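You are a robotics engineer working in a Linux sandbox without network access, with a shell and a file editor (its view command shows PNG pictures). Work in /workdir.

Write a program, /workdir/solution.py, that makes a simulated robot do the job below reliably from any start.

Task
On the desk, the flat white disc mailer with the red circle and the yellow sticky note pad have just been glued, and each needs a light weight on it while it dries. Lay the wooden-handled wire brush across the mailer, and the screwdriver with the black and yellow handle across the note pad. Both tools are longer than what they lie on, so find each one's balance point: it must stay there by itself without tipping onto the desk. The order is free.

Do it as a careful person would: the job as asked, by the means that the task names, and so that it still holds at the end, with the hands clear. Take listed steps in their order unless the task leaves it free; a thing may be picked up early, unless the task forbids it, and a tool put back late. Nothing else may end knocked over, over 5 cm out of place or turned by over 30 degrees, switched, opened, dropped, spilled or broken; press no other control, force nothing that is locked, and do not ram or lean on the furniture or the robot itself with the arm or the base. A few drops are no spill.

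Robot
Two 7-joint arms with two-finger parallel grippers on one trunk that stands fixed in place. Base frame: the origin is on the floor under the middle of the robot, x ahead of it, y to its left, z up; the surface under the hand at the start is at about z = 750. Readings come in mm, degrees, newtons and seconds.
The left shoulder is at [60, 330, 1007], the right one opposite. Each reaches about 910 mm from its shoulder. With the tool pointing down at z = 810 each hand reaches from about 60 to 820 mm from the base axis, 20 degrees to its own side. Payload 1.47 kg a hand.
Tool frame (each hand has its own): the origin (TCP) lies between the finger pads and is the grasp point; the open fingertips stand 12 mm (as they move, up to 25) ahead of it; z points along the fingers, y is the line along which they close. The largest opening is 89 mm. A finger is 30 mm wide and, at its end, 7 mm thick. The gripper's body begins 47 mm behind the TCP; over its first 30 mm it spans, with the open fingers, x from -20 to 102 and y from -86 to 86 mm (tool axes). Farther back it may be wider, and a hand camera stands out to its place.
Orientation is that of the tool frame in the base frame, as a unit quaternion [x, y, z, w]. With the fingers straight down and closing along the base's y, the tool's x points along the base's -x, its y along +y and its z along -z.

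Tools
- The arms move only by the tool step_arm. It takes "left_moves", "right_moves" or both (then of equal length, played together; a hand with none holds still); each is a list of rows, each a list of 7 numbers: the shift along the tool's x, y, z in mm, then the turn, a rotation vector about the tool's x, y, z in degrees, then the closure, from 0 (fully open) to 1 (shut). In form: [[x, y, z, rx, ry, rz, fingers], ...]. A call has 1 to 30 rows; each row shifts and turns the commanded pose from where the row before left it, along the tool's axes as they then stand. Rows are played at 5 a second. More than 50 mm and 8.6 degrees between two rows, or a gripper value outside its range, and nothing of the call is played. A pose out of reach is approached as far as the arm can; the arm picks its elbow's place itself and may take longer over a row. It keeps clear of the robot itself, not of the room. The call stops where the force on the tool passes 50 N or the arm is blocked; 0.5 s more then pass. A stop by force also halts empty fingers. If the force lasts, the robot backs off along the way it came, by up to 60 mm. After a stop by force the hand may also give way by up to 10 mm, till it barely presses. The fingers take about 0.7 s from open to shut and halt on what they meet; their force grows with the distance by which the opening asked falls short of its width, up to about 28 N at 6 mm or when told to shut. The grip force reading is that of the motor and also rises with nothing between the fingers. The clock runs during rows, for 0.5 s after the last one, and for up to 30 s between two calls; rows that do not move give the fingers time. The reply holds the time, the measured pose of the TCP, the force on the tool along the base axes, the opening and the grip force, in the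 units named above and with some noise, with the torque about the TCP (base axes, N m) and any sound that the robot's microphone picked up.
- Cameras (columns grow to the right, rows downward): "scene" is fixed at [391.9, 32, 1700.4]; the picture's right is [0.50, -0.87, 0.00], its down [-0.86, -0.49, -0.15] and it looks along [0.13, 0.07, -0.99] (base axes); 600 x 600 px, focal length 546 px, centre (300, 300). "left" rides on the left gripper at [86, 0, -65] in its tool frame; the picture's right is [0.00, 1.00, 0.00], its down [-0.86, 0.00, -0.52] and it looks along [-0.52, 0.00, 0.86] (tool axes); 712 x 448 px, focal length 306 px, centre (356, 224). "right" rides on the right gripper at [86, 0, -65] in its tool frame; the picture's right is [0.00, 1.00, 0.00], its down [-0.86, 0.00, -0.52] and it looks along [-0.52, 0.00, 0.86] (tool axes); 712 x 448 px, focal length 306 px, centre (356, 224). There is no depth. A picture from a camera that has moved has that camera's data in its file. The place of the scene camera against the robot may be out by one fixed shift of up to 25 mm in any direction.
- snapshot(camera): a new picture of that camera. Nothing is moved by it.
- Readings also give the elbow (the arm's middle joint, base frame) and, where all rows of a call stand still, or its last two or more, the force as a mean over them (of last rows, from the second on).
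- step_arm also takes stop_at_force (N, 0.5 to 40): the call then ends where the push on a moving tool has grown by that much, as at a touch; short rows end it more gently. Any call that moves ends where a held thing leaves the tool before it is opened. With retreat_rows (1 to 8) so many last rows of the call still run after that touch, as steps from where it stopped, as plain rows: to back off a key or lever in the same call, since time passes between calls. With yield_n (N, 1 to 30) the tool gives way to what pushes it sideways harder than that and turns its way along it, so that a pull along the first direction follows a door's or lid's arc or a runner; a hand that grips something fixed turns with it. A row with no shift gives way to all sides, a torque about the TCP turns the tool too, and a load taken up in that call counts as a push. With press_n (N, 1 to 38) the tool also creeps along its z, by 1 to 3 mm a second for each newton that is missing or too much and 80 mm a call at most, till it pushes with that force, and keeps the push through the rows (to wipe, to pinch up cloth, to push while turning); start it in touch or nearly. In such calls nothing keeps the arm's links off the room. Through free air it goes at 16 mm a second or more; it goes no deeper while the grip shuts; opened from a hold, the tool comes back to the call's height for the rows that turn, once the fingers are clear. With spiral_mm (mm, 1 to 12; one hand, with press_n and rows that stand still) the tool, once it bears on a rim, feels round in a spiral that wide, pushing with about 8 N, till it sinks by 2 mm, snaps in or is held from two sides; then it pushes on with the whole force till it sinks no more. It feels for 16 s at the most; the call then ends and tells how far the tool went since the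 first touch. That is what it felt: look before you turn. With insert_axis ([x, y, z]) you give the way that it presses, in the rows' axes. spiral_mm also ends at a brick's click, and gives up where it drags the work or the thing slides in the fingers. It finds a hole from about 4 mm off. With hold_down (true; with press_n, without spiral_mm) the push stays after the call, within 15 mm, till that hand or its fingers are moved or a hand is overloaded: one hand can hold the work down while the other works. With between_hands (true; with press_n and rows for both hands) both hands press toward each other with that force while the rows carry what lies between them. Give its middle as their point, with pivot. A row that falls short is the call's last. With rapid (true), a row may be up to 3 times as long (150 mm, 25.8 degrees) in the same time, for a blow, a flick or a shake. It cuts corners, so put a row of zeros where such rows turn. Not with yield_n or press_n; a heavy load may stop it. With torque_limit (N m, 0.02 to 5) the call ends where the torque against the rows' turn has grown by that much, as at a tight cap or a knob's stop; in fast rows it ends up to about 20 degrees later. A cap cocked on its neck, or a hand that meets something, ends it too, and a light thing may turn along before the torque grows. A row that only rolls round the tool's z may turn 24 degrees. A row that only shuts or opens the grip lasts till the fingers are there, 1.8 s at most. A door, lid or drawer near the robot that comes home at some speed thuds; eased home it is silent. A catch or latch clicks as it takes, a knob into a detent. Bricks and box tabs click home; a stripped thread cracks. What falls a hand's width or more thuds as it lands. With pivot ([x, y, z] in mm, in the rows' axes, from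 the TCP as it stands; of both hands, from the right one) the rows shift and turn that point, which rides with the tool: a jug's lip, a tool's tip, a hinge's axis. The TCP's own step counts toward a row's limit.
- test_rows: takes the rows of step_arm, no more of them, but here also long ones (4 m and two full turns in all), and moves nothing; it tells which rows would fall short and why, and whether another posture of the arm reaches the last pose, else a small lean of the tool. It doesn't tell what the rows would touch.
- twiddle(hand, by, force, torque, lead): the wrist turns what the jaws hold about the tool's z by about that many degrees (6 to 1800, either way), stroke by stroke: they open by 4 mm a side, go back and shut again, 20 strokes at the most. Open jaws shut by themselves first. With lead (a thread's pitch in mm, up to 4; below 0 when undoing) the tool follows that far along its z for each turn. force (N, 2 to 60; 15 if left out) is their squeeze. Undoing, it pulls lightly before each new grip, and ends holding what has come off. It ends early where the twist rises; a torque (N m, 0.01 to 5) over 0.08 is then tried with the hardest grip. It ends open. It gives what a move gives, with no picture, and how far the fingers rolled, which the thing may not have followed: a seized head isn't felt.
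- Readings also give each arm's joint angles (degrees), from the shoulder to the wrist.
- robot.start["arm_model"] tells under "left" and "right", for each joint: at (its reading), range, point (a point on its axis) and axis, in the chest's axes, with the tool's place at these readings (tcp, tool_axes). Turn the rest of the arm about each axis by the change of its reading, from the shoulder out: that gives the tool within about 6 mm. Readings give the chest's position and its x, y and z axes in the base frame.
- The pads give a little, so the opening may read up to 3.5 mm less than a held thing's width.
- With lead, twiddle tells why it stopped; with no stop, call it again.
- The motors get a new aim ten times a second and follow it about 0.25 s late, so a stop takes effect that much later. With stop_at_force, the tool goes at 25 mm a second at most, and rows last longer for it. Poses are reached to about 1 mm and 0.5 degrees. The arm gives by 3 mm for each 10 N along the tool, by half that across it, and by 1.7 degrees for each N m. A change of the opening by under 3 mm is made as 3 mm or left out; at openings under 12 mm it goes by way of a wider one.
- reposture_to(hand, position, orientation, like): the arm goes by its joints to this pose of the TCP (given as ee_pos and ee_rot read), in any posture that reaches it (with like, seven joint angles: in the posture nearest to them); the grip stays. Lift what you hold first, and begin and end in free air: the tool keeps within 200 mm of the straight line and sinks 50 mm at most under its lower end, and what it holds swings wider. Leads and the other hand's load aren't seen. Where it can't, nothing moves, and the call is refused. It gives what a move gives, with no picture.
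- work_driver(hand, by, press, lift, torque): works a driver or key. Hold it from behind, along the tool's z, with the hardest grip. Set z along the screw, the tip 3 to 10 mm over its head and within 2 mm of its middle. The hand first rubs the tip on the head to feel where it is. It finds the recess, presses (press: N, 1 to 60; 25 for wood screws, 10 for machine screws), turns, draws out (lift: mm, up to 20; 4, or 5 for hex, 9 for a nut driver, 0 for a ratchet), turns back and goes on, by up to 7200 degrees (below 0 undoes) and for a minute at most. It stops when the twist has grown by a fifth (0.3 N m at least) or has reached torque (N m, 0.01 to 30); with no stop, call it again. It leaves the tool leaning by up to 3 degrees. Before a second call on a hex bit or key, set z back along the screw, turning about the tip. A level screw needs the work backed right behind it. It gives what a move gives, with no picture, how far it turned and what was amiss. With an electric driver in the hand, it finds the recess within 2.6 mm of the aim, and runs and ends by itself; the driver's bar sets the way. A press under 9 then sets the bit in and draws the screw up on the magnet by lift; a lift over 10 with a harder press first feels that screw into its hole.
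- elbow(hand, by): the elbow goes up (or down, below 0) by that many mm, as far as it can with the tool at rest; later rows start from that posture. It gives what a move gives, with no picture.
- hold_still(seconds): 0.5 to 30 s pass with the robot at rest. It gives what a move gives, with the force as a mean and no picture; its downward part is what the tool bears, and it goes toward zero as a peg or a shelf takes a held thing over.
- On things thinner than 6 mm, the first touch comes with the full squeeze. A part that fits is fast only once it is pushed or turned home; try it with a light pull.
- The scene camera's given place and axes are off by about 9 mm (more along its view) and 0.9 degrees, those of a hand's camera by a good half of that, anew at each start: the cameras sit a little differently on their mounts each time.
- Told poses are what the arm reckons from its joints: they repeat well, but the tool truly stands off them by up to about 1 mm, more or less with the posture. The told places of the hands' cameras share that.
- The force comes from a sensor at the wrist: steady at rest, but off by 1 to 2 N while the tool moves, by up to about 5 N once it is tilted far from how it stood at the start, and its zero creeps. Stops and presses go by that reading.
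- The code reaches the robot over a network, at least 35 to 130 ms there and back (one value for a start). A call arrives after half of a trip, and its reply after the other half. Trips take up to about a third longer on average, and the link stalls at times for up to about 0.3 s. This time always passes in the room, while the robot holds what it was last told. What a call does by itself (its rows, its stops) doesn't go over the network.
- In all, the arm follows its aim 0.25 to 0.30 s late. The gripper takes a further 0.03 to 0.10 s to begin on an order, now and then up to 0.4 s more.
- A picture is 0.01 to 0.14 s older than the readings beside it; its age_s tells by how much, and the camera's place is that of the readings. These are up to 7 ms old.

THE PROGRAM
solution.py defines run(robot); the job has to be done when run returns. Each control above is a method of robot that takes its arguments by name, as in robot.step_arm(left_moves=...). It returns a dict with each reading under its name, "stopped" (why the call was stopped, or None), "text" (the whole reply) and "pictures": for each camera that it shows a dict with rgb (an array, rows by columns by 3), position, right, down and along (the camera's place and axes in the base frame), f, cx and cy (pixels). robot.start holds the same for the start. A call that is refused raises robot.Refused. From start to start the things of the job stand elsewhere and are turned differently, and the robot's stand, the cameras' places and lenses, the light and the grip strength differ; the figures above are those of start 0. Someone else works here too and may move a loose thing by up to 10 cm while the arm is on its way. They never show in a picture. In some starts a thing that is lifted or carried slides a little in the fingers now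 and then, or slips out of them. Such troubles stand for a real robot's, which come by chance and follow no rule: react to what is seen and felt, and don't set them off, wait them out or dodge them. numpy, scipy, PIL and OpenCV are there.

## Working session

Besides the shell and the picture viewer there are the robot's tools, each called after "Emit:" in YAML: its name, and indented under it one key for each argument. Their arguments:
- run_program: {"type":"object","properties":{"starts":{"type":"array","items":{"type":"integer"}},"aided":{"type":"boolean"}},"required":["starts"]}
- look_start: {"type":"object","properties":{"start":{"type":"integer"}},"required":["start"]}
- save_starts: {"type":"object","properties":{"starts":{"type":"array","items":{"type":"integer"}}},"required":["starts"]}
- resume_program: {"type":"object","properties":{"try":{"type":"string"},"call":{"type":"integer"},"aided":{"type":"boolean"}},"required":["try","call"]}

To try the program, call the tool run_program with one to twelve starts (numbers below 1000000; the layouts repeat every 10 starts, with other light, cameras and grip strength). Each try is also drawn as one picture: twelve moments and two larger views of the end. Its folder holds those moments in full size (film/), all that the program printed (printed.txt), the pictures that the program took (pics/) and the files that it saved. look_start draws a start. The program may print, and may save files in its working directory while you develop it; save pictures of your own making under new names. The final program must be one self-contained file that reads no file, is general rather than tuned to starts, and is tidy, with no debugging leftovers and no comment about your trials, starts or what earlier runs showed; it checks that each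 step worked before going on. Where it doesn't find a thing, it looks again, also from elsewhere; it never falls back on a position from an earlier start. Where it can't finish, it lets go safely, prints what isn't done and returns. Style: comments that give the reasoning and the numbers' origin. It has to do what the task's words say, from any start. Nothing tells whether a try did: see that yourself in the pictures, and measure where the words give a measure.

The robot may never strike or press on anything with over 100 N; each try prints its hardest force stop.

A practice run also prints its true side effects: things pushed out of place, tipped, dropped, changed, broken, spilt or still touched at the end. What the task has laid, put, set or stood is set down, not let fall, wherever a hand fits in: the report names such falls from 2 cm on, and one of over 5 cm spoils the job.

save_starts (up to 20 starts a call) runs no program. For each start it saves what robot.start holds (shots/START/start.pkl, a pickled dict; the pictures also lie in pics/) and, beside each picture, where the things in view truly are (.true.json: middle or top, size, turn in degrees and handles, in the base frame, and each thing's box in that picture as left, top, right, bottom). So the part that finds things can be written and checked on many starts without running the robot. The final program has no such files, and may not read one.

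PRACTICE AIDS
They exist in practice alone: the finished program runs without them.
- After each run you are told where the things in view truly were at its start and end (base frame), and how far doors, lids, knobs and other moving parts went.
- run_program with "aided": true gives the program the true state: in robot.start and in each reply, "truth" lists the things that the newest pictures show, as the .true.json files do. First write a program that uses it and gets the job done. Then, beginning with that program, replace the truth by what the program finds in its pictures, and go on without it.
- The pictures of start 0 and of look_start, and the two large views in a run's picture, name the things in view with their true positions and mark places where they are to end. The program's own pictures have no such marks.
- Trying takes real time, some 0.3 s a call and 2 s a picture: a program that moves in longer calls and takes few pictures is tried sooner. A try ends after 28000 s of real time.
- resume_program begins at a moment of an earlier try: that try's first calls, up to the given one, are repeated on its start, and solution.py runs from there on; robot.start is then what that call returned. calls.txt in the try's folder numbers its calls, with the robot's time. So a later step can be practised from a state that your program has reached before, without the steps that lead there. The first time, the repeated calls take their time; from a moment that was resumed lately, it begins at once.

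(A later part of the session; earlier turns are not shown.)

```bash
cd /workdir; wc dev/main.py; cat dev/build.sh; cat dev/wrap.py; cat dev/x_moved.py; sed -n 1,330p dev/main.py
```

```text
 1116  7015 54835 dev/main.py
cat /workdir/dev/main.py /workdir/dev/wrap.py $1 > /workdir/solution.py


# ======================= development logging =======================
import pickle as _pk, time as _tm, sys as _sys
_LOG=open('log.txt','w'); _T={}; _SHOTS=[]
_N={'screwdriver':'flat screwdriver','note pad':'sticky note pad','wire brush':'wire brush','disc mailer':'disc mailer'}
def _log(*a): print(*a,file=_LOG); _LOG.flush()
def _fmt(t):
    if t is None: return 'None'
    s=f'{t.shape.name}{"*" if t.shape in FALLEN_BRUSHES else ""} {t.position.round(1)} {t.yaw:.1f} s={t.score:.2f}'
    u=_T.get(_N.get(t.shape.name))
    if u: s+=f' ERR {((t.position-u["centre"])@rot_z(u["yaw"]))[:2].round(1)} {wrap(t.yaw-u["yaw"]):.1f} tilt {u["tilt"]}'
    return s
class _Proxy:
    def __init__(s,r): s.r=r; s.start=r.start; s.Refused=r.Refused; s.last=r.start; s.note(r.start)
    def note(s,rep):
        if 'left_ee_pos' in rep: s.last=rep
        t=rep.get('truth') or []
        for x in (t['things'] if isinstance(t,dict) else t):
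            o=_T.get(x['name'])
            if o and x['name'] in _N.values() and (np.linalg.norm(np.subtract(o['centre'],x['centre']))>2.5 or o['tilt']!=x['tilt']):
                hs=[h for h in SIDES if s.last[h+'_grip_width']<36]; rel=''
                if hs: rel=' inhand '+str(((np.array(x['centre'])-s.last[hs[0]+'_ee_pos'])@Rotation.from_quat(s.last[hs[0]+'_ee_rot']).as_matrix()).round(1))
                _log('# TRUTH',x['name'],o['centre'],o['yaw'],'->',x['centre'],x['yaw'],'tilt',x['tilt'],rel)
            _T[x['name']]=x
    def __getattr__(s,n):
        def call(**k):
            rep=getattr(s.r,n)(**k); s.note(rep); f=_sys._getframe(1); st=[]
            while f and f.f_code.co_name not in('work','run'): st.append(f.f_code.co_name); f=f.f_back
            tag='/'.join(x for x in st[::-1] if x not in('lay','play','attempt','g','review','<genexpr>','<listcomp>'))
            if n=='snapshot':
                _log('  snap',len(_SHOTS),k['camera'],tag)
                _SHOTS.append(dict(tag=tag,cam=k['camera'],pic=rep['pictures'][k['camera']],truth=dict(_T),state={a:v for a,v in s.last.items() if a.startswith(('left','right'))}))
            else:
                h=k.get('hand') or ('left' if 'left_moves' in k else 'right'); r=rep
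                _log('   ',r['t'],h[0],tag,r[h+'_ee_pos'],'F',r[h+'_wrist_force'],'w',r[h+'_grip_width'],np.round(r[h+'_joint angles']).astype(int).tolist(),(r['stopped'] or '')[:110])
            return rep
        return call
def _spy(owner,name,fmt):
    f=getattr(owner,name) if owner else globals()[name]
    def g(*a,**k):
        t=_tm.process_time(); r=f(*a,**k); _log('#',name,fmt(r,*a),f'({_tm.process_time()-t:.1f}s)'); return r
    setattr(owner,name,g) if owner else globals().__setitem__(name,g)
_spy(None,'find',lambda r,v,s,*a:_fmt(r) if r else s.name+' None')
_spy(None,'choose',lambda r,*a:f'{tuple(r[0])} -> {r[1].position.round()} {wrap(r[1].yaw):.0f}'+(f' slant {slant_on_pad(r[1],a[1]):.0f}' if a[1].shape is PAD else ''))
_spy(Worker,'find_curl',lambda r,*a:_fmt(r))
_spy(SlideWatch,'update',lambda r,w,v:f'{w.sag:.1f} {w.drop:.0f}')
_spy(None,'lies_well',lambda r,t,b:f'{r} {b.local(t.balance_point()).round(1)}')
_spy(Arm,'calibrate',lambda r,a:f'measure_mount {a.hand} {a.mount_error.round(1)} cast {np.round(a.cast,3)}')
_run=run
def run(robot):
    try: _run(_Proxy(robot))
    finally: _pk.dump(_SHOTS,open('shots.pkl','wb'))

# dev: pretend that the base was moved just after the last look at it
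_rf=Worker.reach_for; _faked=set()
def _reach_for(self,shape,base):
    if shape.name not in _faked:
        _faked.add(shape.name)
        rng=np.random.default_rng(int(abs(base.position[0]*1000))%100000)
        for _ in range(200):
            d=rot_z(rng.uniform(0,360))[:,0]*rng.uniform(45,100)
            fake=Thing(base.shape,base.position+d,base.yaw+rng.uniform(-10,10))
            pts=fake.at(footprint(base.shape))
            if self.on_desk(fake,base.shape.parts[0].points.max()+10) and min(o.gap(pts) for o in obstacles_of(self.others(base)))>15: break
        _log('# FAKE',base.shape.name,d.round(),round(fake.yaw-base.yaw))
        base=self.known[base.shape.name]=fake
    return _rf(self,shape,base)
Worker.reach_for=_reach_for
_br=Worker.bring
Worker.bring=lambda self,g,t,p,b:_br(self,g,t,p,self.known[b.shape.name])
"""Lay the screwdriver across the sticky note pad and the wire brush across the disc mailer.

Each thing is a small 3-D model whose outline is fitted to the pictures: the scene camera tells
roughly where it is, a hand camera exactly. A tool is gripped near its balance point, carried
low, set down by touch with that point over its base, and looked at again once it is free.
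Things may be moved or slip, so each is looked at just before the hand commits to it, and a job
that goes wrong begins anew from what is then seen.

Lengths are in mm, angles in degrees, forces in N; places are in the base frame unless noted.
"""
from collections import namedtuple
from dataclasses import dataclass, replace
from functools import cache
from itertools import islice, product

import cv2
import numpy as np
from scipy.spatial import ConvexHull
from scipy.spatial.transform import Rotation

DESK = 750.0
WORK_AREA = ((240, -560), (960, 330))  # corners of the part of the desk that the hands reach
UP = np.array([0.0, 0.0, 1.0])
DOWN = np.diag([1.0, -1.0, -1.0])  # the rotation of a hand that points down with its camera ahead
OPEN = 89.0  # the fingers' largest opening
SIDES = {"left": 1, "right": -1}


class Trouble(Exception):
    """A step did not work; the job has to be looked at anew."""


def rot_z(degrees):
    c, s = np.cos(np.radians(degrees)), np.sin(np.radians(degrees))
    return np.array([[c, -s, 0], [s, c, 0], [0, 0, 1]])


def wrap(degrees):
    return (degrees + 180) % 360 - 180


def ramp(x, zero, one):
    return np.clip((x - zero) / (one - zero), 0, 1)


def grid(*reaches):
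    """All combinations of nine even steps within each of the reaches."""
    steps = np.meshgrid(*[np.linspace(-reach, reach, 9) for reach in reaches])
    return np.stack(steps, -1).reshape(-1, len(reaches))


# ---------------------------------------------------------------------------------------------
# Models. Sizes are measured on the things. A model's origin is under its middle, z is up, and a
# tool's x runs from its handle to its working end.

# A convex piece. One without colour only takes up room; a higher layer is drawn over a lower.
Part = namedtuple("Part", "colour points layer", defaults=[0])


@dataclass(eq=False)
class Shape:
    name: str
    parts: list
    twins: tuple = (0,)        # turns about `middle` that only its exact outline tells apart
    middle: tuple = (0, 0, 0)  # the middle of what shows well in a picture
    top: float = 0             # of a base: the height of the face that bears the tool
    balance: float = 0         # of a tool: the x at which it tips over an edge
    grips: tuple = ()          # of a tool: (x, width) of places with parallel sides


def box(xs, ys, zs):
    return np.array(list(product(xs, ys, zs)), float)


def circle(radius):
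    angles = np.radians(np.arange(0, 360, 15))
    return radius * np.c_[np.cos(angles), np.sin(angles)]


def oval_bar(*profile):
    """A piece of the screwdriver from (x, half width) pairs; it is 31 high where 34 wide."""
    return np.array([(x, y, 15.5 + 0.91 * z) for x, radius in profile for y, z in circle(radius)])


def wooden_bar(*profile):
    """A piece of the brush from (x, half width) pairs: 14 thick and bevelled, on 20 mm bristles,
    with the handle rising by 6 more."""
    section = ((2, 20), (0, 22), (0, 31), (3, 34))
    return np.vstack([box([x], (bevel - half, half - bevel), [z + np.interp(x, (-137, -12, 9), (6, 2, 0))])
                      for x, half in profile for bevel, z in section])


def fallen(brush, roll, width):
    """The brush on its side or back, as it may lie after a slip; its handle is then that wide."""
    turn = Rotation.from_euler("x", roll, degrees=True)
    rolled = [turn.apply(part.points - 29 * UP) for part in brush.parts]  # about the handle's axis
    parts = [Part(part.colour or "steel", points - np.vstack(rolled)[:, 2].min() * UP, 0 if part.colour else 1)
             for part, points in zip(brush.parts, rolled)]
    return replace(brush, parts=parts, grips=((-20, width), (-55, width)))


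# The steel shaft outweighs most of the handle, so the screwdriver balances at its collar.
SCREWDRIVER = Shape("screwdriver", [
    Part("yellow", oval_bar((-108, 4), (-106.5, 9), (-104, 13), (-100, 16), (-95, 17), (-89, 17))),
    Part("black", oval_bar((-89, 17), (-48, 16), (-38, 14.5), (-26, 12.5))),
    Part("yellow", oval_bar((-26, 12.5), (-9, 13), (-4, 11.5), (-2, 7))),
    Part(None, oval_bar((-2, 3), (107, 3)))],
    twins=(0, 180), middle=(-55, 0, 0), balance=-12, grips=((-42, 33),))

# The brush stands on its bristles, and their steel draws its balance point into the head.
BRUSH = Shape("wire brush", [
    Part("wood", wooden_bar((-137, 4), (-133, 9.5), (-126, 12), (-60, 11), (-12, 9.5))),
    Part("wood", wooden_bar((-12, 9.5), (9, 14.5), (18, 15), (116, 15), (125, 11.5), (130, 5))),
    Part(None, box((10, 120), (-11, 11), (0, 20)), -1)],
    twins=(0, 180), balance=35, grips=((35, 30), (-25, 21), (-55, 21), (-85, 22)))
FALLEN_BRUSHES = [fallen(BRUSH, 85, 14), fallen(BRUSH, -85, 14), fallen(BRUSH, 180, 21)]

MAILER = Shape("disc mailer", [
    Part("white", box((-75, 75), (-75, 75), (0, 12))),
    Part("white", box((-75, 75), (-75, 75), [12]), 1),
    Part("red", np.array([(26 + x, y, 12) for x, y in circle(31)]), 2)], top=12)

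# The pad's top sheet, as (y, z): stuck down along +y, and curled up stiffly toward -y.
SHEET = ((38, 6), (-2, 6), (-13, 7.3), (-25, 11.3), (-36, 18))
PAD = Shape("note pad", [Part("paper", box((-38, 38), (-38, 38), (0, 6)))] + [
    Part("paper", np.array([(x, y, z) for x in (-38, 38) for y, z in strip], float), 1)
    for strip in zip(SHEET, SHEET[1:])], twins=(0, 90, 180, 270), top=6)

# The mixer is wired in place, so its red stripe locates all that stays put: its body with the
# knobs, its plugs, the top of the high desk on the left, and this desk's front and left edges.
MIXER = Shape("mixer", [
    Part("red", box((-7, 7), (-114, 114), [45]), 1),
    Part(None, box((-144, 61), (-118, 118), (0, 55))),
    Part(None, box((15, 110), (-100, 112), (0, 140))),
    Part(None, box((-140, 400), (547, 900), (170, 205)))], middle=(-90, 0, 0))
DESK_FRONT, DESK_LEFT = -300, 475

BASES = {SCREWDRIVER: PAD, BRUSH: MAILER}


@dataclass(eq=False)
class Thing:
    """A shape at a place, and how well (0 to 1) a picture bears that out."""
    shape: Shape
    position: np.ndarray
    yaw: float
    score: float = 0.0

    @classmethod
    def pinned(cls, shape, local, place, yaw):
        """The shape with its own point `local` at `place`."""
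        return cls(shape, place - rot_z(yaw) @ local, yaw)

    def at(self, local):
        return self.position + np.asarray(local, float) @ rot_z(self.yaw).T

    def local(self, place):
        return (place - self.position) @ rot_z(self.yaw)

    def balance_point(self):
        return self.at((self.shape.balance, 0, 0))

    def parts(self):
        return [part._replace(points=self.at(part.points)) for part in self.shape.parts]


def finger_parts(position, rotation, opening):
    """Both fingers: 30 x 7 mm plates with round corners, and the links behind them."""
    tip = np.interp(opening, (0, 33, 67, OPEN), (24, 23, 18, 12))  # they swing forward to shut
    parts = []
    for side in (-1, 1):
        def span(near, far):
            return side * (opening / 2 + np.array([near, far]))
        plate = np.vstack([box((-x, x), span(0, 7), [tip - z])
                           for x, z in ((11, 0), (13.8, 1.2), (15, 4), (15, 44))])
        rib = box((-10, 10), span(5, 14), (tip - 12, tip - 60))
        link = box((-14, 14), span(0, 45), (tip - 38, tip - 70))
        parts += [Part(colour, position + points @ rotation.T)
                  for colour, points in (("black", plate), (None, rib), (None, link))]
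    return parts


# ---------------------------------------------------------------------------------------------
# Seeing

# Ranges of the tint, log(red / green) and log(green / blue), and of green. The tint doesn't depend
# on the light's strength; the ranges reach from direct light to the warmer shade, and 0.04 beyond.
COLOURS = {
    "paper": ((-0.08, 0.14), (0.30, 0.75), (45, 255)),
    "white": ((-0.06, 0.16), (-0.05, 0.19), (80, 255)),
    "red": ((0.40, 2.0), (-0.12, 0.17), (5, 255)),
    "yellow": ((0.05, 0.32), (0.54, 1.5), (35, 255)),
    "black": ((-0.03, 0.18), (0.0, 0.20), (10, 130)),
    "steel": ((-0.03, 0.25), (0.0, 0.20), (10, 255)),
    "wood": ((0.17, 0.37), (0.26, 0.48), (60, 255))}
FINGER_TINT = (0.097, 0.125)  # of the parked fingers, as a mean over many cameras

# Scores: a thing in plain view reaches 0.3 to 0.7, grain and glare on the desk stay near 0.1.
FOUND, PLAIN = 0.22, 0.38


def grown(mask, radius):
    return cv2.dilate(mask, cv2.getStructuringElement(cv2.MORPH_ELLIPSE, (2 * radius + 1,) * 2))


def sample(image, pixels):
    return cv2.remap(image, np.float32(pixels), None, cv2.INTER_LINEAR)


class View:
    """A picture with its camera, which sits `shift` off its told place and adds `cast` to every
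    tint. `clear` is 1 where nothing known stands in the way."""

    def __init__(self, picture, shift=0.0, cast=0.0):
        self.position = np.asarray(picture["position"], float) + shift
        self.axes = np.array([picture[key] for key in ("right", "down", "along")], float)
        self.f = picture["f"]
        self.centre = np.array([picture["cx"], picture["cy"]]) - 0.5
        self.rgb = cv2.GaussianBlur(np.float32(picture["rgb"]), (0, 0), 0.8)
        # Edges are judged against the brightness around them, so that they count in shade too.
        self.light = cv2.blur(cv2.dilate(self.rgb.max(2), np.ones((11, 11))), (5, 5))
        self.burnt = ramp(self.rgb[..., 1], 190, 245)  # overexposure pales every tint, the cast too
        self.tint = -np.diff(np.log(self.rgb + 10)) - cast * (1 - self.burnt[..., None])
        self.clear = np.ones(self.rgb.shape[:2], np.float32)
        self.likenesses = {}

    def project(self, points):
        local = (points - self.position) @ self.axes.T
        return self.centre + self.f * local[..., :2] / np.maximum(local[..., 2:], 5)

    def scale(self, point):
        """Pixels per mm at that point."""
        return self.f / np.linalg.norm(point - self.position)

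    def hull(self, points):
        pixels = np.float32(self.project(points))
        order = cv2.convexHull(pixels, returnPoints=False)[:, 0]
        return points[order], pixels[order]

    def mask(self, parts):
        mask = np.zeros(self.clear.shape, np.uint8)
        for part in parts:
            cv2.fillConvexPoly(mask, np.int32(np.round(self.hull(part.points)[1])), 1)
        return mask

    def hide(self, parts):
        self.clear[grown(self.mask(parts), 4) > 0] = 0

    def likeness(self, colour):
        """For each pixel, how well (0 to 1) it matches the colour."""
        if colour not in self.likenesses:
            (a0, a1), (b0, b1), (g0, g1) = COLOURS[colour]
            a, b, green, paling = self.tint[..., 0], self.tint[..., 1], self.rgb[..., 1], 0.15 * self.burnt
            a0, b0 = a0 - paling, b0 - paling
            if colour == "paper":  # it may turn plain white, but is then less red than the floor
                b0 = b0 + paling * np.interp(a, (0.02, 0.06), (-1, 1))
            self.likenesses[colour] = np.float32(
                ramp(a, a0 - 0.08, a0) * ramp(a, a1 + 0.08, a1)
                * ramp(b, b0 - 0.1, b0) * ramp(b, b1 + 0.1, b1)
                * ramp(green, 0.6 * g0, g0) * ramp(green, 1.3 * g1, g1))
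            if colour == "steel":  # wires are speckled, unlike the other grey things
                shade = np.log(green + 10)
                speckle = cv2.GaussianBlur(np.abs(shade - cv2.GaussianBlur(shade, (0, 0), 1.5)), (0, 0), 2)
                self.likenesses[colour] *= ramp(speckle, 0, 0.05)
        return self.likenesses[colour]

    def contrast(self, pixels, offsets):
        """The change of colour across each pixel, as a share of the brightness there."""
        step = sample(self.rgb, pixels + offsets) - sample(self.rgb, pixels - offsets)
        return np.abs(step).mean(-1) / (sample(self.light, pixels) + 25)


def outline(view, parts, spacing=3.0):
    """Points on the parts' visible outline, with their outward normals in the picture."""
    hulls = [view.hull(part.points) for part in parts]
    points, normals, colours = [], [], []
    for part, (corners, pixels) in zip(parts, hulls):
        if part.colour in (None, "steel"):  # bristles have no sharp edge
            continue
        # A neighbour hides the outline, except for the seam on top where the colour changes.
        covers = [(hull[1], other.points[:, 2].mean() + 4 if other.colour not in (None, part.colour) else np.inf)
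                  for other, hull in zip(parts, hulls) if other is not part and other.layer >= part.layer]
        sides, drawn = np.roll(corners, -1, 0) - corners, np.roll(pixels, -1, 0) - pixels
        lengths = np.linalg.norm(sides, axis=1)
        ends = np.cumsum(lengths)
        along = np.arange(spacing / 2, ends[-1], spacing)
        k = np.searchsorted(ends, along)
        spots = corners[k] + sides[k] * (1 - (ends[k] - along) / lengths[k])[:, None]
        outward = drawn[k, ::-1] * (1, -1) / (np.linalg.norm(drawn[k], axis=1)[:, None] + 1e-9)
        for spot, normal, beside in zip(spots, outward, view.project(spots) + outward):
            if all(spot[2] > seam or cv2.pointPolygonTest(cover, beside.tolist(), False) < 0
                   for cover, seam in covers):
                points.append(spot)
                normals.append(normal)
                colours.append(part.colour)
    return np.array(points), np.array(normals), np.array(colours)


def edge_evidence(view, pixels, normals, colours, span):
    """For rows of outline pixels: how much each lies on an edge that runs its way and has its
    colour inside, and whether it can be seen at all."""
    across = span * normals
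    along = across[:, ::-1] * (1, -1)
    strength = np.maximum(view.contrast(pixels, across) - view.contrast(pixels, along) / 2, 0)
    strength /= strength + 0.15  # saturates, so that a few harsh edges can't outvote the rest
    inner, outer = pixels - across - normals, pixels + across + normals
    for colour in set(colours):
        own, likeness = colours == colour, view.likeness(colour)
        strength[:, own] *= ((0.4 + 0.6 * sample(likeness, inner[:, own]))
                             * (1 - 0.3 * sample(likeness, outer[:, own])))
    seen = sample(view.clear, inner) * sample(view.clear, outer) > 0.99
    return strength * seen, seen


def agreement(view, thing):
    """How well the thing's outline and colours agree with the picture, from 0 to 1."""
    parts = thing.parts()
    points, normals, colours = outline(view, parts)
    span = max(1.5, view.scale(thing.position))
    strength, seen = edge_evidence(view, view.project(points[None]), normals, colours, span)
    edges = strength.sum() / max(seen.sum(), 0.55 * seen.size)  # a mere glimpse proves little
    shares, covered = [], view.clear == 0
    doubt = 30 * view.scale(thing.position) ** 2  # a colour counts once 30 square mm of it show
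    for colour in dict.fromkeys(part.colour for part in reversed(parts) if part.colour):
        area = (view.mask([part for part in parts if part.colour == colour]) > 0) & ~covered
        covered |= area
        shares.append(view.likeness(colour)[area].sum() / (area.sum() + doubt))
    return float(edges * np.mean(shares))
```

```bash
cd /workdir; sed -n 330,720p dev/main.py
```

```text
def refine(view, thing):
    """Shift and turn the thing, in ever finer steps, till its outline lies on the picture's edges."""
    radius = max(np.abs(part.points).max() for part in thing.shape.parts if part.colour)
    for reach in (6, 2.5, 0.8):
        steps = grid(reach, reach, np.degrees(reach / radius))
        turns = Rotation.from_euler("z", steps[:, 2:], degrees=True).as_matrix()
        places = thing.position + steps * (1, 1, 0)
        points, normals, colours = outline(view, thing.parts())
        moved = (points - thing.position) @ turns.transpose(0, 2, 1) + places[:, None]
        span = max(1.2, 0.3 * reach * view.scale(thing.position))
        strength, seen = edge_evidence(view, view.project(moved), normals, colours, span)
        # Hidden points count as middling, and of equal fits the nearest wins.
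        best = np.argmax(np.where(seen, strength, 0.25).mean(1) - 1e-4 * np.abs(steps).sum(1))
        thing = Thing(thing.shape, places[best], wrap(thing.yaw + steps[best, 2]))
    return replace(thing, score=agreement(view, thing))


def rough_matches(view, shape, area, floor, cell=3.0):
    """The places in the area where the shape's colours, seen from above, match, the best first."""
    parts = [part for part in shape.parts if part.colour]
    corners = np.vstack([part.points for part in parts])
    half = int(np.linalg.norm(corners[:, :2], axis=1).max() / cell) + 6
    xs, ys = (np.arange(low - half * cell, high + half * cell, cell) for low, high in zip(*area))
    heights = np.full((len(ys), len(xs)), floor + corners[:, 2].mean())
    pixels = view.project(np.stack([*np.meshgrid(xs, ys), heights], -1))
    colours = list(dict.fromkeys(part.colour for part in parts))
    # What can't be seen is 0, between a match (0.6) and a mismatch (-0.4).
    plans = [sample((view.likeness(colour) - 0.4) * view.clear, pixels) for colour in colours]
    yaws = np.arange(0.0, 90 if shape is PAD else 360, 6)
    scores = np.zeros((len(yaws), len(ys), len(xs)), np.float32)
    for score, yaw in zip(scores, yaws):
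        labels = np.zeros((2 * half + 1,) * 2, np.uint8)
        for part in parts:
            cells = np.int32(np.round((part.points @ rot_z(yaw).T)[:, :2] / cell + half))
            cv2.fillConvexPoly(labels, cv2.convexHull(cells), colours.index(part.colour) + 1)
        for label, (colour, plan) in enumerate(zip(colours, plans), 1):
            inside = np.float32(labels == label)
            around = grown(inside, 4) - inside
            kernel = inside / inside.sum() - around / around.sum()
            weight = 0.4 if colour == "black" else 1  # black says little on a dark desk
            score += weight * cv2.filter2D(plan, -1, kernel, borderType=cv2.BORDER_CONSTANT)
    scores = scores[:, half:-half, half:-half]
    best = scores.max(0)
    for _ in range(12):
        row, column = np.unravel_index(best.argmax(), best.shape)
        place = np.array([xs[column + half], ys[row + half], floor])
        yield Thing(shape, place, yaws[scores[:, row, column].argmax()])
        cv2.circle(best, (int(column), int(row)), int(40 / cell), -9, -1)


def twins(thing):
    middle = thing.shape.middle
    return [Thing.pinned(thing.shape, middle, thing.at(middle), thing.yaw + turn)
            for turn in thing.shape.twins]


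def turned_like(thing, earlier):
    return min(twins(thing), key=lambda twin: abs(wrap(twin.yaw - earlier.yaw)))


def same_place(thing, earlier):
    """Whether two sightings differ by no more than twice a hand camera's error."""
    return np.linalg.norm(thing.position - earlier.position) < 8 and abs(wrap(thing.yaw - earlier.yaw)) < 5


def find(view, shape, hint=None, plausible=bool, least=FOUND):
    """The shape's best fit with a score above `least`, or None. With a hint, only the desk around
    that is searched: 100 mm that it may have been moved, and 40 for the cameras' errors."""
    area = (hint.position[:2] - 140, hint.position[:2] + 140) if hint else WORK_AREA
    floor = hint.position[2] if hint else DESK

    def guesses(model, count):
        return list(islice(filter(plausible, rough_matches(view, model, area, floor)), count))

    def best_fit(roughs):
        if shape is PAD:  # most views don't show which side is curled: that stays as it is known
            roughs = [turned_like(rough, hint or rough) for rough in roughs]
        else:
            roughs = [twin for rough in roughs for twin in twins(rough)]
        fits = [refine(view, rough) for rough in roughs]
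        return max((fit for fit in fits if fit.score > least), key=lambda fit: fit.score, default=None)

    best = best_fit(guesses(shape, 3) + ([hint] if hint else []))
    if shape is BRUSH and not (best and best.score > PLAIN):
        best = best_fit([guess for model in FALLEN_BRUSHES for guess in guesses(model, 2)]
                        + ([best] if best else []))
    if shape is MIXER and best:
        best.yaw = wrap(2 * best.yaw) / 2  # the stripe looks the same both ways; the knobs face us
    return best


class SlideWatch:
    """A held tool stands still in the hand camera's pictures, unless it slides in the fingers.
    `drop` is how far it has sunk between them, `sag` how far its lowest point has."""

    def __init__(self, view, tool, grip_x):
        """Note its edges as they show in the view, and where each possible slide would take them."""
        points, normals, colours = outline(view, tool.parts(), 1.5)
        # Each point goes to the best edge within 8 pixels, so that the model's errors drop out.
        nudges = np.arange(-8, 8.5, 0.5)[:, None, None]
        strength, _ = edge_evidence(view, view.project(points) + nudges * normals, normals, colours, 1.5)
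        nudge, plain = nudges[strength.argmax(0), 0] * normals, strength.max(0) >= 0.3 * strength.max()
        drops, slopes = np.array(list(product(range(-4, 30), np.arange(-0.3, 0.31, 0.015)))).T

        def slid(spots):
            sinking = drops[:, None] + np.outer(slopes, tool.local(spots)[:, 0] - grip_x)
            return spots - sinking[..., None] * UP

        self.edges = (view.project(slid(points)) + nudge)[:, plain], normals[plain], colours[plain]
        lowest = slid(np.vstack([part.points for part in tool.parts()]))[..., 2].min(1)
        self.slides = np.c_[drops, tool.position[2] - lowest]
        self.drop = self.sag = 0.0

    def update(self, view):
        strength, _ = edge_evidence(view, *self.edges, 1.5)
        self.drop, self.sag = self.slides[strength.mean(1).argmax()]


# ---------------------------------------------------------------------------------------------
# Planning

class Pose(namedtuple("Pose", "position turn lean bank", defaults=(0, 0))):
    """A hand that points down. `turn` is the direction of its camera's side; `lean` tips the
    fingers toward that side, about the line along which they close, and `bank` across it."""

    def rotation(self):
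        return Rotation.from_euler("ZXY", (self.turn, self.bank, -self.lean), degrees=True).as_matrix() @ DOWN

    def shifted(self, shift):
        return self._replace(position=self.position + shift)

    def at_height(self, z):
        return self.shifted((z - self.position[2]) * UP)


class Grasp(namedtuple("Grasp", "hand x width flip lean height")):
    """A hold across a tool at its `x`, with the TCP `height` over its underside; `flip` is 180
    with the camera on the handle's side."""

    def pose(self, tool):
        """Where the lean doesn't give enough reach, the hand banks too. The tool rolls along with
        it, and the brush would topple at about 26 degrees."""
        for bank in (0, 6, -6, 12, -12, 18, -18):
            pose = Pose(tool.at((self.x, 0, self.height)), tool.yaw + self.flip, self.lean, bank)
            if spare_reach(self.hand, pose.at_height(DESK + self.height + HOVER)) > 8:
                break
        return pose


class Obstacle:
    """A part as an upright prism."""

    def __init__(self, part):
        self.sides = ConvexHull(part.points[:, :2]).equations
        self.bottom, self.top = part.points[:, 2].min(), part.points[:, 2].max()

    def gap(self, points):
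        """The least distance of the points from it, seen from above; below 0 inside it."""
        return (points[:, :2] @ self.sides[:, :2].T + self.sides[:, 2]).max(1).min(initial=np.inf)


def obstacles_of(things):
    return [Obstacle(part) for thing in things for part in thing.parts()]


# The fingertips stand 23 mm ahead of the TCP, so at this height they clear the desk by 6. Held
# that deep and carried low, a brush that slips down stays upright between the fingers.
GRIP_HEIGHT = 29
HEADROOM = 10  # between a carried tool and what it passes over
BERTH = 22     # between a carried tool and what it passes by: room for the opened fingers
HOVER = 50     # over a grasp: the fingertips clear the tool, and the camera sees all around it
SLACK = 16     # the open fingers' room round a tool: 8 mm a side, three times a hand camera's error


def shoulder(hand):
    return np.array([60, 330 * SIDES[hand], 1007.0])


def heading(hand, position):
    x, y, _ = position - shoulder(hand)
    return np.degrees(np.arctan2(y, x))


def twist(hand, pose):
    """About what the last joint reads: 0 with the camera away from the shoulder, ends at 175."""
    return wrap(pose.turn - heading(hand, pose.position))


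def spare_reach(hand, pose):
    """How far the arm is from full stretch. By the arm's model the wrist joint lies 247 mm behind
    the TCP and 76 toward the shoulder, and at most 649 from the shoulder."""
    axis = pose.rotation()[:, 2]
    flange = pose.position - 247 * axis - shoulder(hand)
    outward = flange - (flange @ axis) * axis
    return 649 - np.linalg.norm(flange - 76 * outward / np.linalg.norm(outward))


def within_reach(hand, pose):
    """A pose to look from, drawn toward the shoulder as far as need be."""
    inward = -rot_z(heading(hand, pose.position))[:, 0]
    while spare_reach(hand, pose) < 20:
        pose = pose.shifted(10 * inward)
    return pose


@cache
def footprint(shape):
    """Points round a tool, about 15 mm apart."""
    points = []
    for part in shape.parts:
        hull = cv2.approxPolyDP(cv2.convexHull(np.float32(part.points[:, :2])), 1.0, True)[:, 0]
        for a, b in zip(hull, np.roll(hull, -1, 0)):
            points.extend(np.linspace(a, b, int(np.linalg.norm(b - a) / 15) + 1, endpoint=False))
    return np.c_[points, np.zeros(len(points))]


def slant_on_pad(tool, pad):
    """By how much the screwdriver's tip is turned toward the curl, from lying alongside it."""
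    return np.degrees(np.arcsin(np.sin(np.radians(pad.yaw - tool.yaw))))


def is_over(tool, base):
    return np.abs(base.local(tool.balance_point())[:2]).max() < base.shape.parts[0].points.max()


def lies_well(tool, base):
    """Whether the tool's balance point is well inside the base's flat face, clear of any curl:
    the places of places_on(), with some 8 mm and 8 degrees to spare."""
    x, y, _ = base.local(tool.balance_point())
    if base.shape is PAD:
        ahead = x if abs(wrap(tool.yaw - base.yaw)) < 90 else -x
        return -16 < ahead < 28 and 0 < y < 28 and -23 < slant_on_pad(tool, base) < 50
    return max(abs(x), abs(y)) < 40


def places_on(base, shape):
    """Ways to lay the tool across its base, each with a cost."""
    if base.shape is MAILER:
        for yaw in range(0, 360, 10):
            yield Thing.pinned(shape, (shape.balance, 0, 0), base.at(MAILER.top * UP), yaw), 0
        return
    # On the curl the handle would roll or tip onto the desk, so it goes alongside, down the
    # middle of the flat strip (y from -14 to 38). The thin shaft can be turned farther toward the
    # curl than the thick butt. Only the handle bears, and it ends 10 mm past the balance point,
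    # so that point goes 6 mm past the pad's middle; up to 14 more either way still leave it 18
    # from the edge.
    for slant, end, slide in product((-15, -5, 5, 15, 25, 35, 42), (1, -1), (0, -7, 7, -14, 14)):
        yaw = base.yaw + 90 - end * (90 + slant)
        spot = base.at((slide, 13 + abs(slant) / 14, PAD.top))
        cost = ((slant - 10) / 7) ** 2 + (slide / 3) ** 2
        yield Thing.pinned(shape, (shape.balance - 6, 0, 0), spot, yaw), cost


def on_desk(thing, others, margin):
    """Whether the thing's weight is that far inside the desk's edges, if the mixer tells them."""
    places = [other.local(thing.balance_point()) for other in others if other.shape is MIXER]
    return all(x > DESK_FRONT + margin and y < DESK_LEFT - margin for x, y, _ in places)


def route(tool, goal, grip_x, others):
    """A carried tool's lowest way to the goal, and its underside's height on it. The way is a list
    of legs, and each of those a list of stops between which no part moves over 25 mm."""
    pivot = (grip_x, 0, 0)
    rim = np.vstack([footprint(tool.shape), pivot + box((-15, 15), (-31, 31), [0])])  # with the fingers
    ends = np.vstack([tool.at(rim), goal.at(rim)])
    # The berth is narrower for a thing that the tool begins or ends close to.
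    berths = {obstacle: np.clip(obstacle.gap(ends) - 4, 0, BERTH)
              for obstacle in obstacles_of(others) if obstacle.bottom < DESK + 100}

    def leg(first, last):
        way, turn = last.at(pivot) - first.at(pivot), wrap(last.yaw - first.yaw)
        travel = np.linalg.norm(way) + np.radians(abs(turn)) * np.abs(rim - pivot).max()
        return [Thing.pinned(tool.shape, pivot, first.at(pivot) + share * way, first.yaw + share * turn)
                for share in np.linspace(0, 1, int(travel / 25) + 2)[1:]]

    def through(*corners):
        legs = [leg(*pair) for pair in zip(corners, corners[1:])]
        swept = np.vstack([ends] + [stop.at(rim) for stops in legs for stop in stops])
        tops = [obstacle.top for obstacle, berth in berths.items() if obstacle.gap(swept) < berth]
        return legs, max(tops, default=DESK) + HEADROOM

    # It goes straight and turns all along. If that takes it over more than the bases, it turns on
    # one spot instead, on the line or beside it.
    best, way = through(tool, goal), goal.at(pivot) - tool.at(pivot)
    across = np.cross(UP, way) / (np.linalg.norm(way) + 1)
    for aside, share in product((0, 30, -30, 60, -60), (0, 0.25, 0.5, 0.75, 1, -0.25, -0.5)):
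        if best[1] <= DESK + 30:
            break
        spot = tool.at(pivot) + share * way + aside * across
        turning = [Thing.pinned(tool.shape, pivot, spot, end.yaw) for end in (tool, goal)]
        if all(on_desk(each, others, 30) for each in turning):
            best = min(best, through(tool, *turning, goal), key=lambda option: option[1])
    return best


def rests(tool, base, others):
    """Where the tool can be laid, each with a cost: on its base or, as a last resort, on the desk
    on the way there, where another grasp or the other hand can take it over."""
    way = (base.position - tool.balance_point()) * (1, 1, 0)
    foot = np.array([*tool.position[:2], DESK])
    places = list(places_on(base, tool.shape))
    places += [(Thing(tool.shape, foot + share * way, tool.yaw), 600 - 200 * share)
               for share in (0, 0.15, 0.3, 0.45, 0.6)]
    rim, around, under = footprint(tool.shape), obstacles_of(others), obstacles_of([base])
    for place, cost in places:
        shunned = around if place.position[2] > DESK else around + under
        room = min((obstacle.gap(place.at(rim)) for obstacle in shunned), default=np.inf)
        cost += 0.5 * np.clip(18 - room, 0, 60) ** 2  # touching costs 160, 12 mm overlap 450
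        yield place, cost + 0.08 * abs(wrap(place.yaw - tool.yaw))


def crowding(pose, opening, obstacles):
    """By how many mm the hand comes closer than 3 to the things that stand as high as it."""
    half = opening / 2
    sections = (((-15, 0, 15), half + 7, 23), ((-10, 10), half + 14, 11), ((-14, 14), half + 30, -20),  # fingers
                ((-20, 40, 102), half + 45, -47), ((-50, 50), 50, -150))  # body with camera, wrist
    hand = np.vstack([box(xs, (-y, y), [z]) for xs, y, z in sections]) @ pose.rotation().T + pose.position
    return sum(max(0, 3 - obstacle.gap(hand[hand[:, 2] < obstacle.top])) for obstacle in obstacles)


def strain(grasp, tool, obstacles):
    """What it costs the arm to hold the tool there and to hover over it; infinite if it can't."""
    pose = grasp.pose(tool)
    spare = spare_reach(grasp.hand, pose.shifted(HOVER * UP))
    wrist = abs(twist(grasp.hand, pose))
    if spare < 6 or wrist > 145:
        return np.inf
    return (max(0, 25 - spare) + 0.3 * max(0, wrist - 90) + 8 * abs(pose.bank)
            + 3 * crowding(pose, grasp.width + SLACK, obstacles))


def all_grasps(tool):
    """A lean lengthens the reach; beyond 24 degrees the wrist would come down to the high desk."""
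    return [Grasp(hand, x, width, flip, lean, GRIP_HEIGHT) for hand, (x, width), flip, lean
            in product(SIDES, tool.shape.grips, (0, 180), (0, 8, 16, 24))]


def choose(tool, base, others, held=None):
    """The cheapest pair of a grasp (`held`, if the tool is in hand) and a place to lay the tool."""
    obstacles = obstacles_of(others + [base])
    options = sorted(rests(tool, base, others), key=lambda option: option[1])

    @cache
    def carrying(place):
        return 0.5 * (route(tool, place, tool.shape.grips[0][0], others + [base])[1] - DESK - 20)

    best, least = None, np.inf
    for grasp in [held] if held else all_grasps(tool):
        # Held away from its balance point, a tool pries at the fingers.
        lever = abs(grasp.x - tool.shape.balance)
        picking = strain(grasp, tool, obstacles) + 0.04 * grasp.lean ** 2 + 0.3 * lever
        start = grasp.pose(tool)
        for place, laying in options:
            if picking + laying >= least:
                break
            end = grasp.pose(place)
            swing = heading(grasp.hand, end.position) - heading(grasp.hand, start.position)
            if abs(twist(grasp.hand, end) - twist(grasp.hand, start) + swing) > 180:
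                continue  # the wrist would have to turn the tool the long way round
            cost = picking + laying + strain(grasp, place, obstacles)
            if cost < least and cost + carrying(place) < least:
                best, least = (grasp, place), cost + carrying(place)
    if best is None:
        raise Trouble(f"the {tool.shape.name} is out of reach")
    return best


# ---------------------------------------------------------------------------------------------
# Moving

# A touch: well above the 1 to 2 N by which the force reading is off while the hand moves.
TOUCH = 4.0
CLEAR_HEIGHT = DESK + 220  # from here up, the fingers are above the high desk and the mixer's leads
PAUSE = [[0] * 6] * 2      # two still rows, in which the arm or the fingers catch up


class Arm:
    """One arm with its fingers and its camera."""

    def __init__(self, robot, hand):
        self.robot, self.hand, self.readings = robot, hand, robot.start
        self.opening = OPEN
        self.mount_error, self.cast = np.zeros(3), 0.0
        self.parked = False
        side = SIDES[hand]
        # Parked, the arm is out of the scene camera's view of the desk and its own camera faces
        # the floor. It comes in through `gate`, well above and beside the high desk on the left
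        # (top at z = 955). The joint angles are those of the postures with the elbow on top.
        self.home = Pose(np.array([280.0, 450 * side, 1080]), -60 * side), (-29, -43, 0, 134, 0, 89, -89)
        self.gate = Pose(np.array([470.0, 100 * side, 1030]), -29 * side), (29, 0, 0, 108, 0, 72, 0)
```

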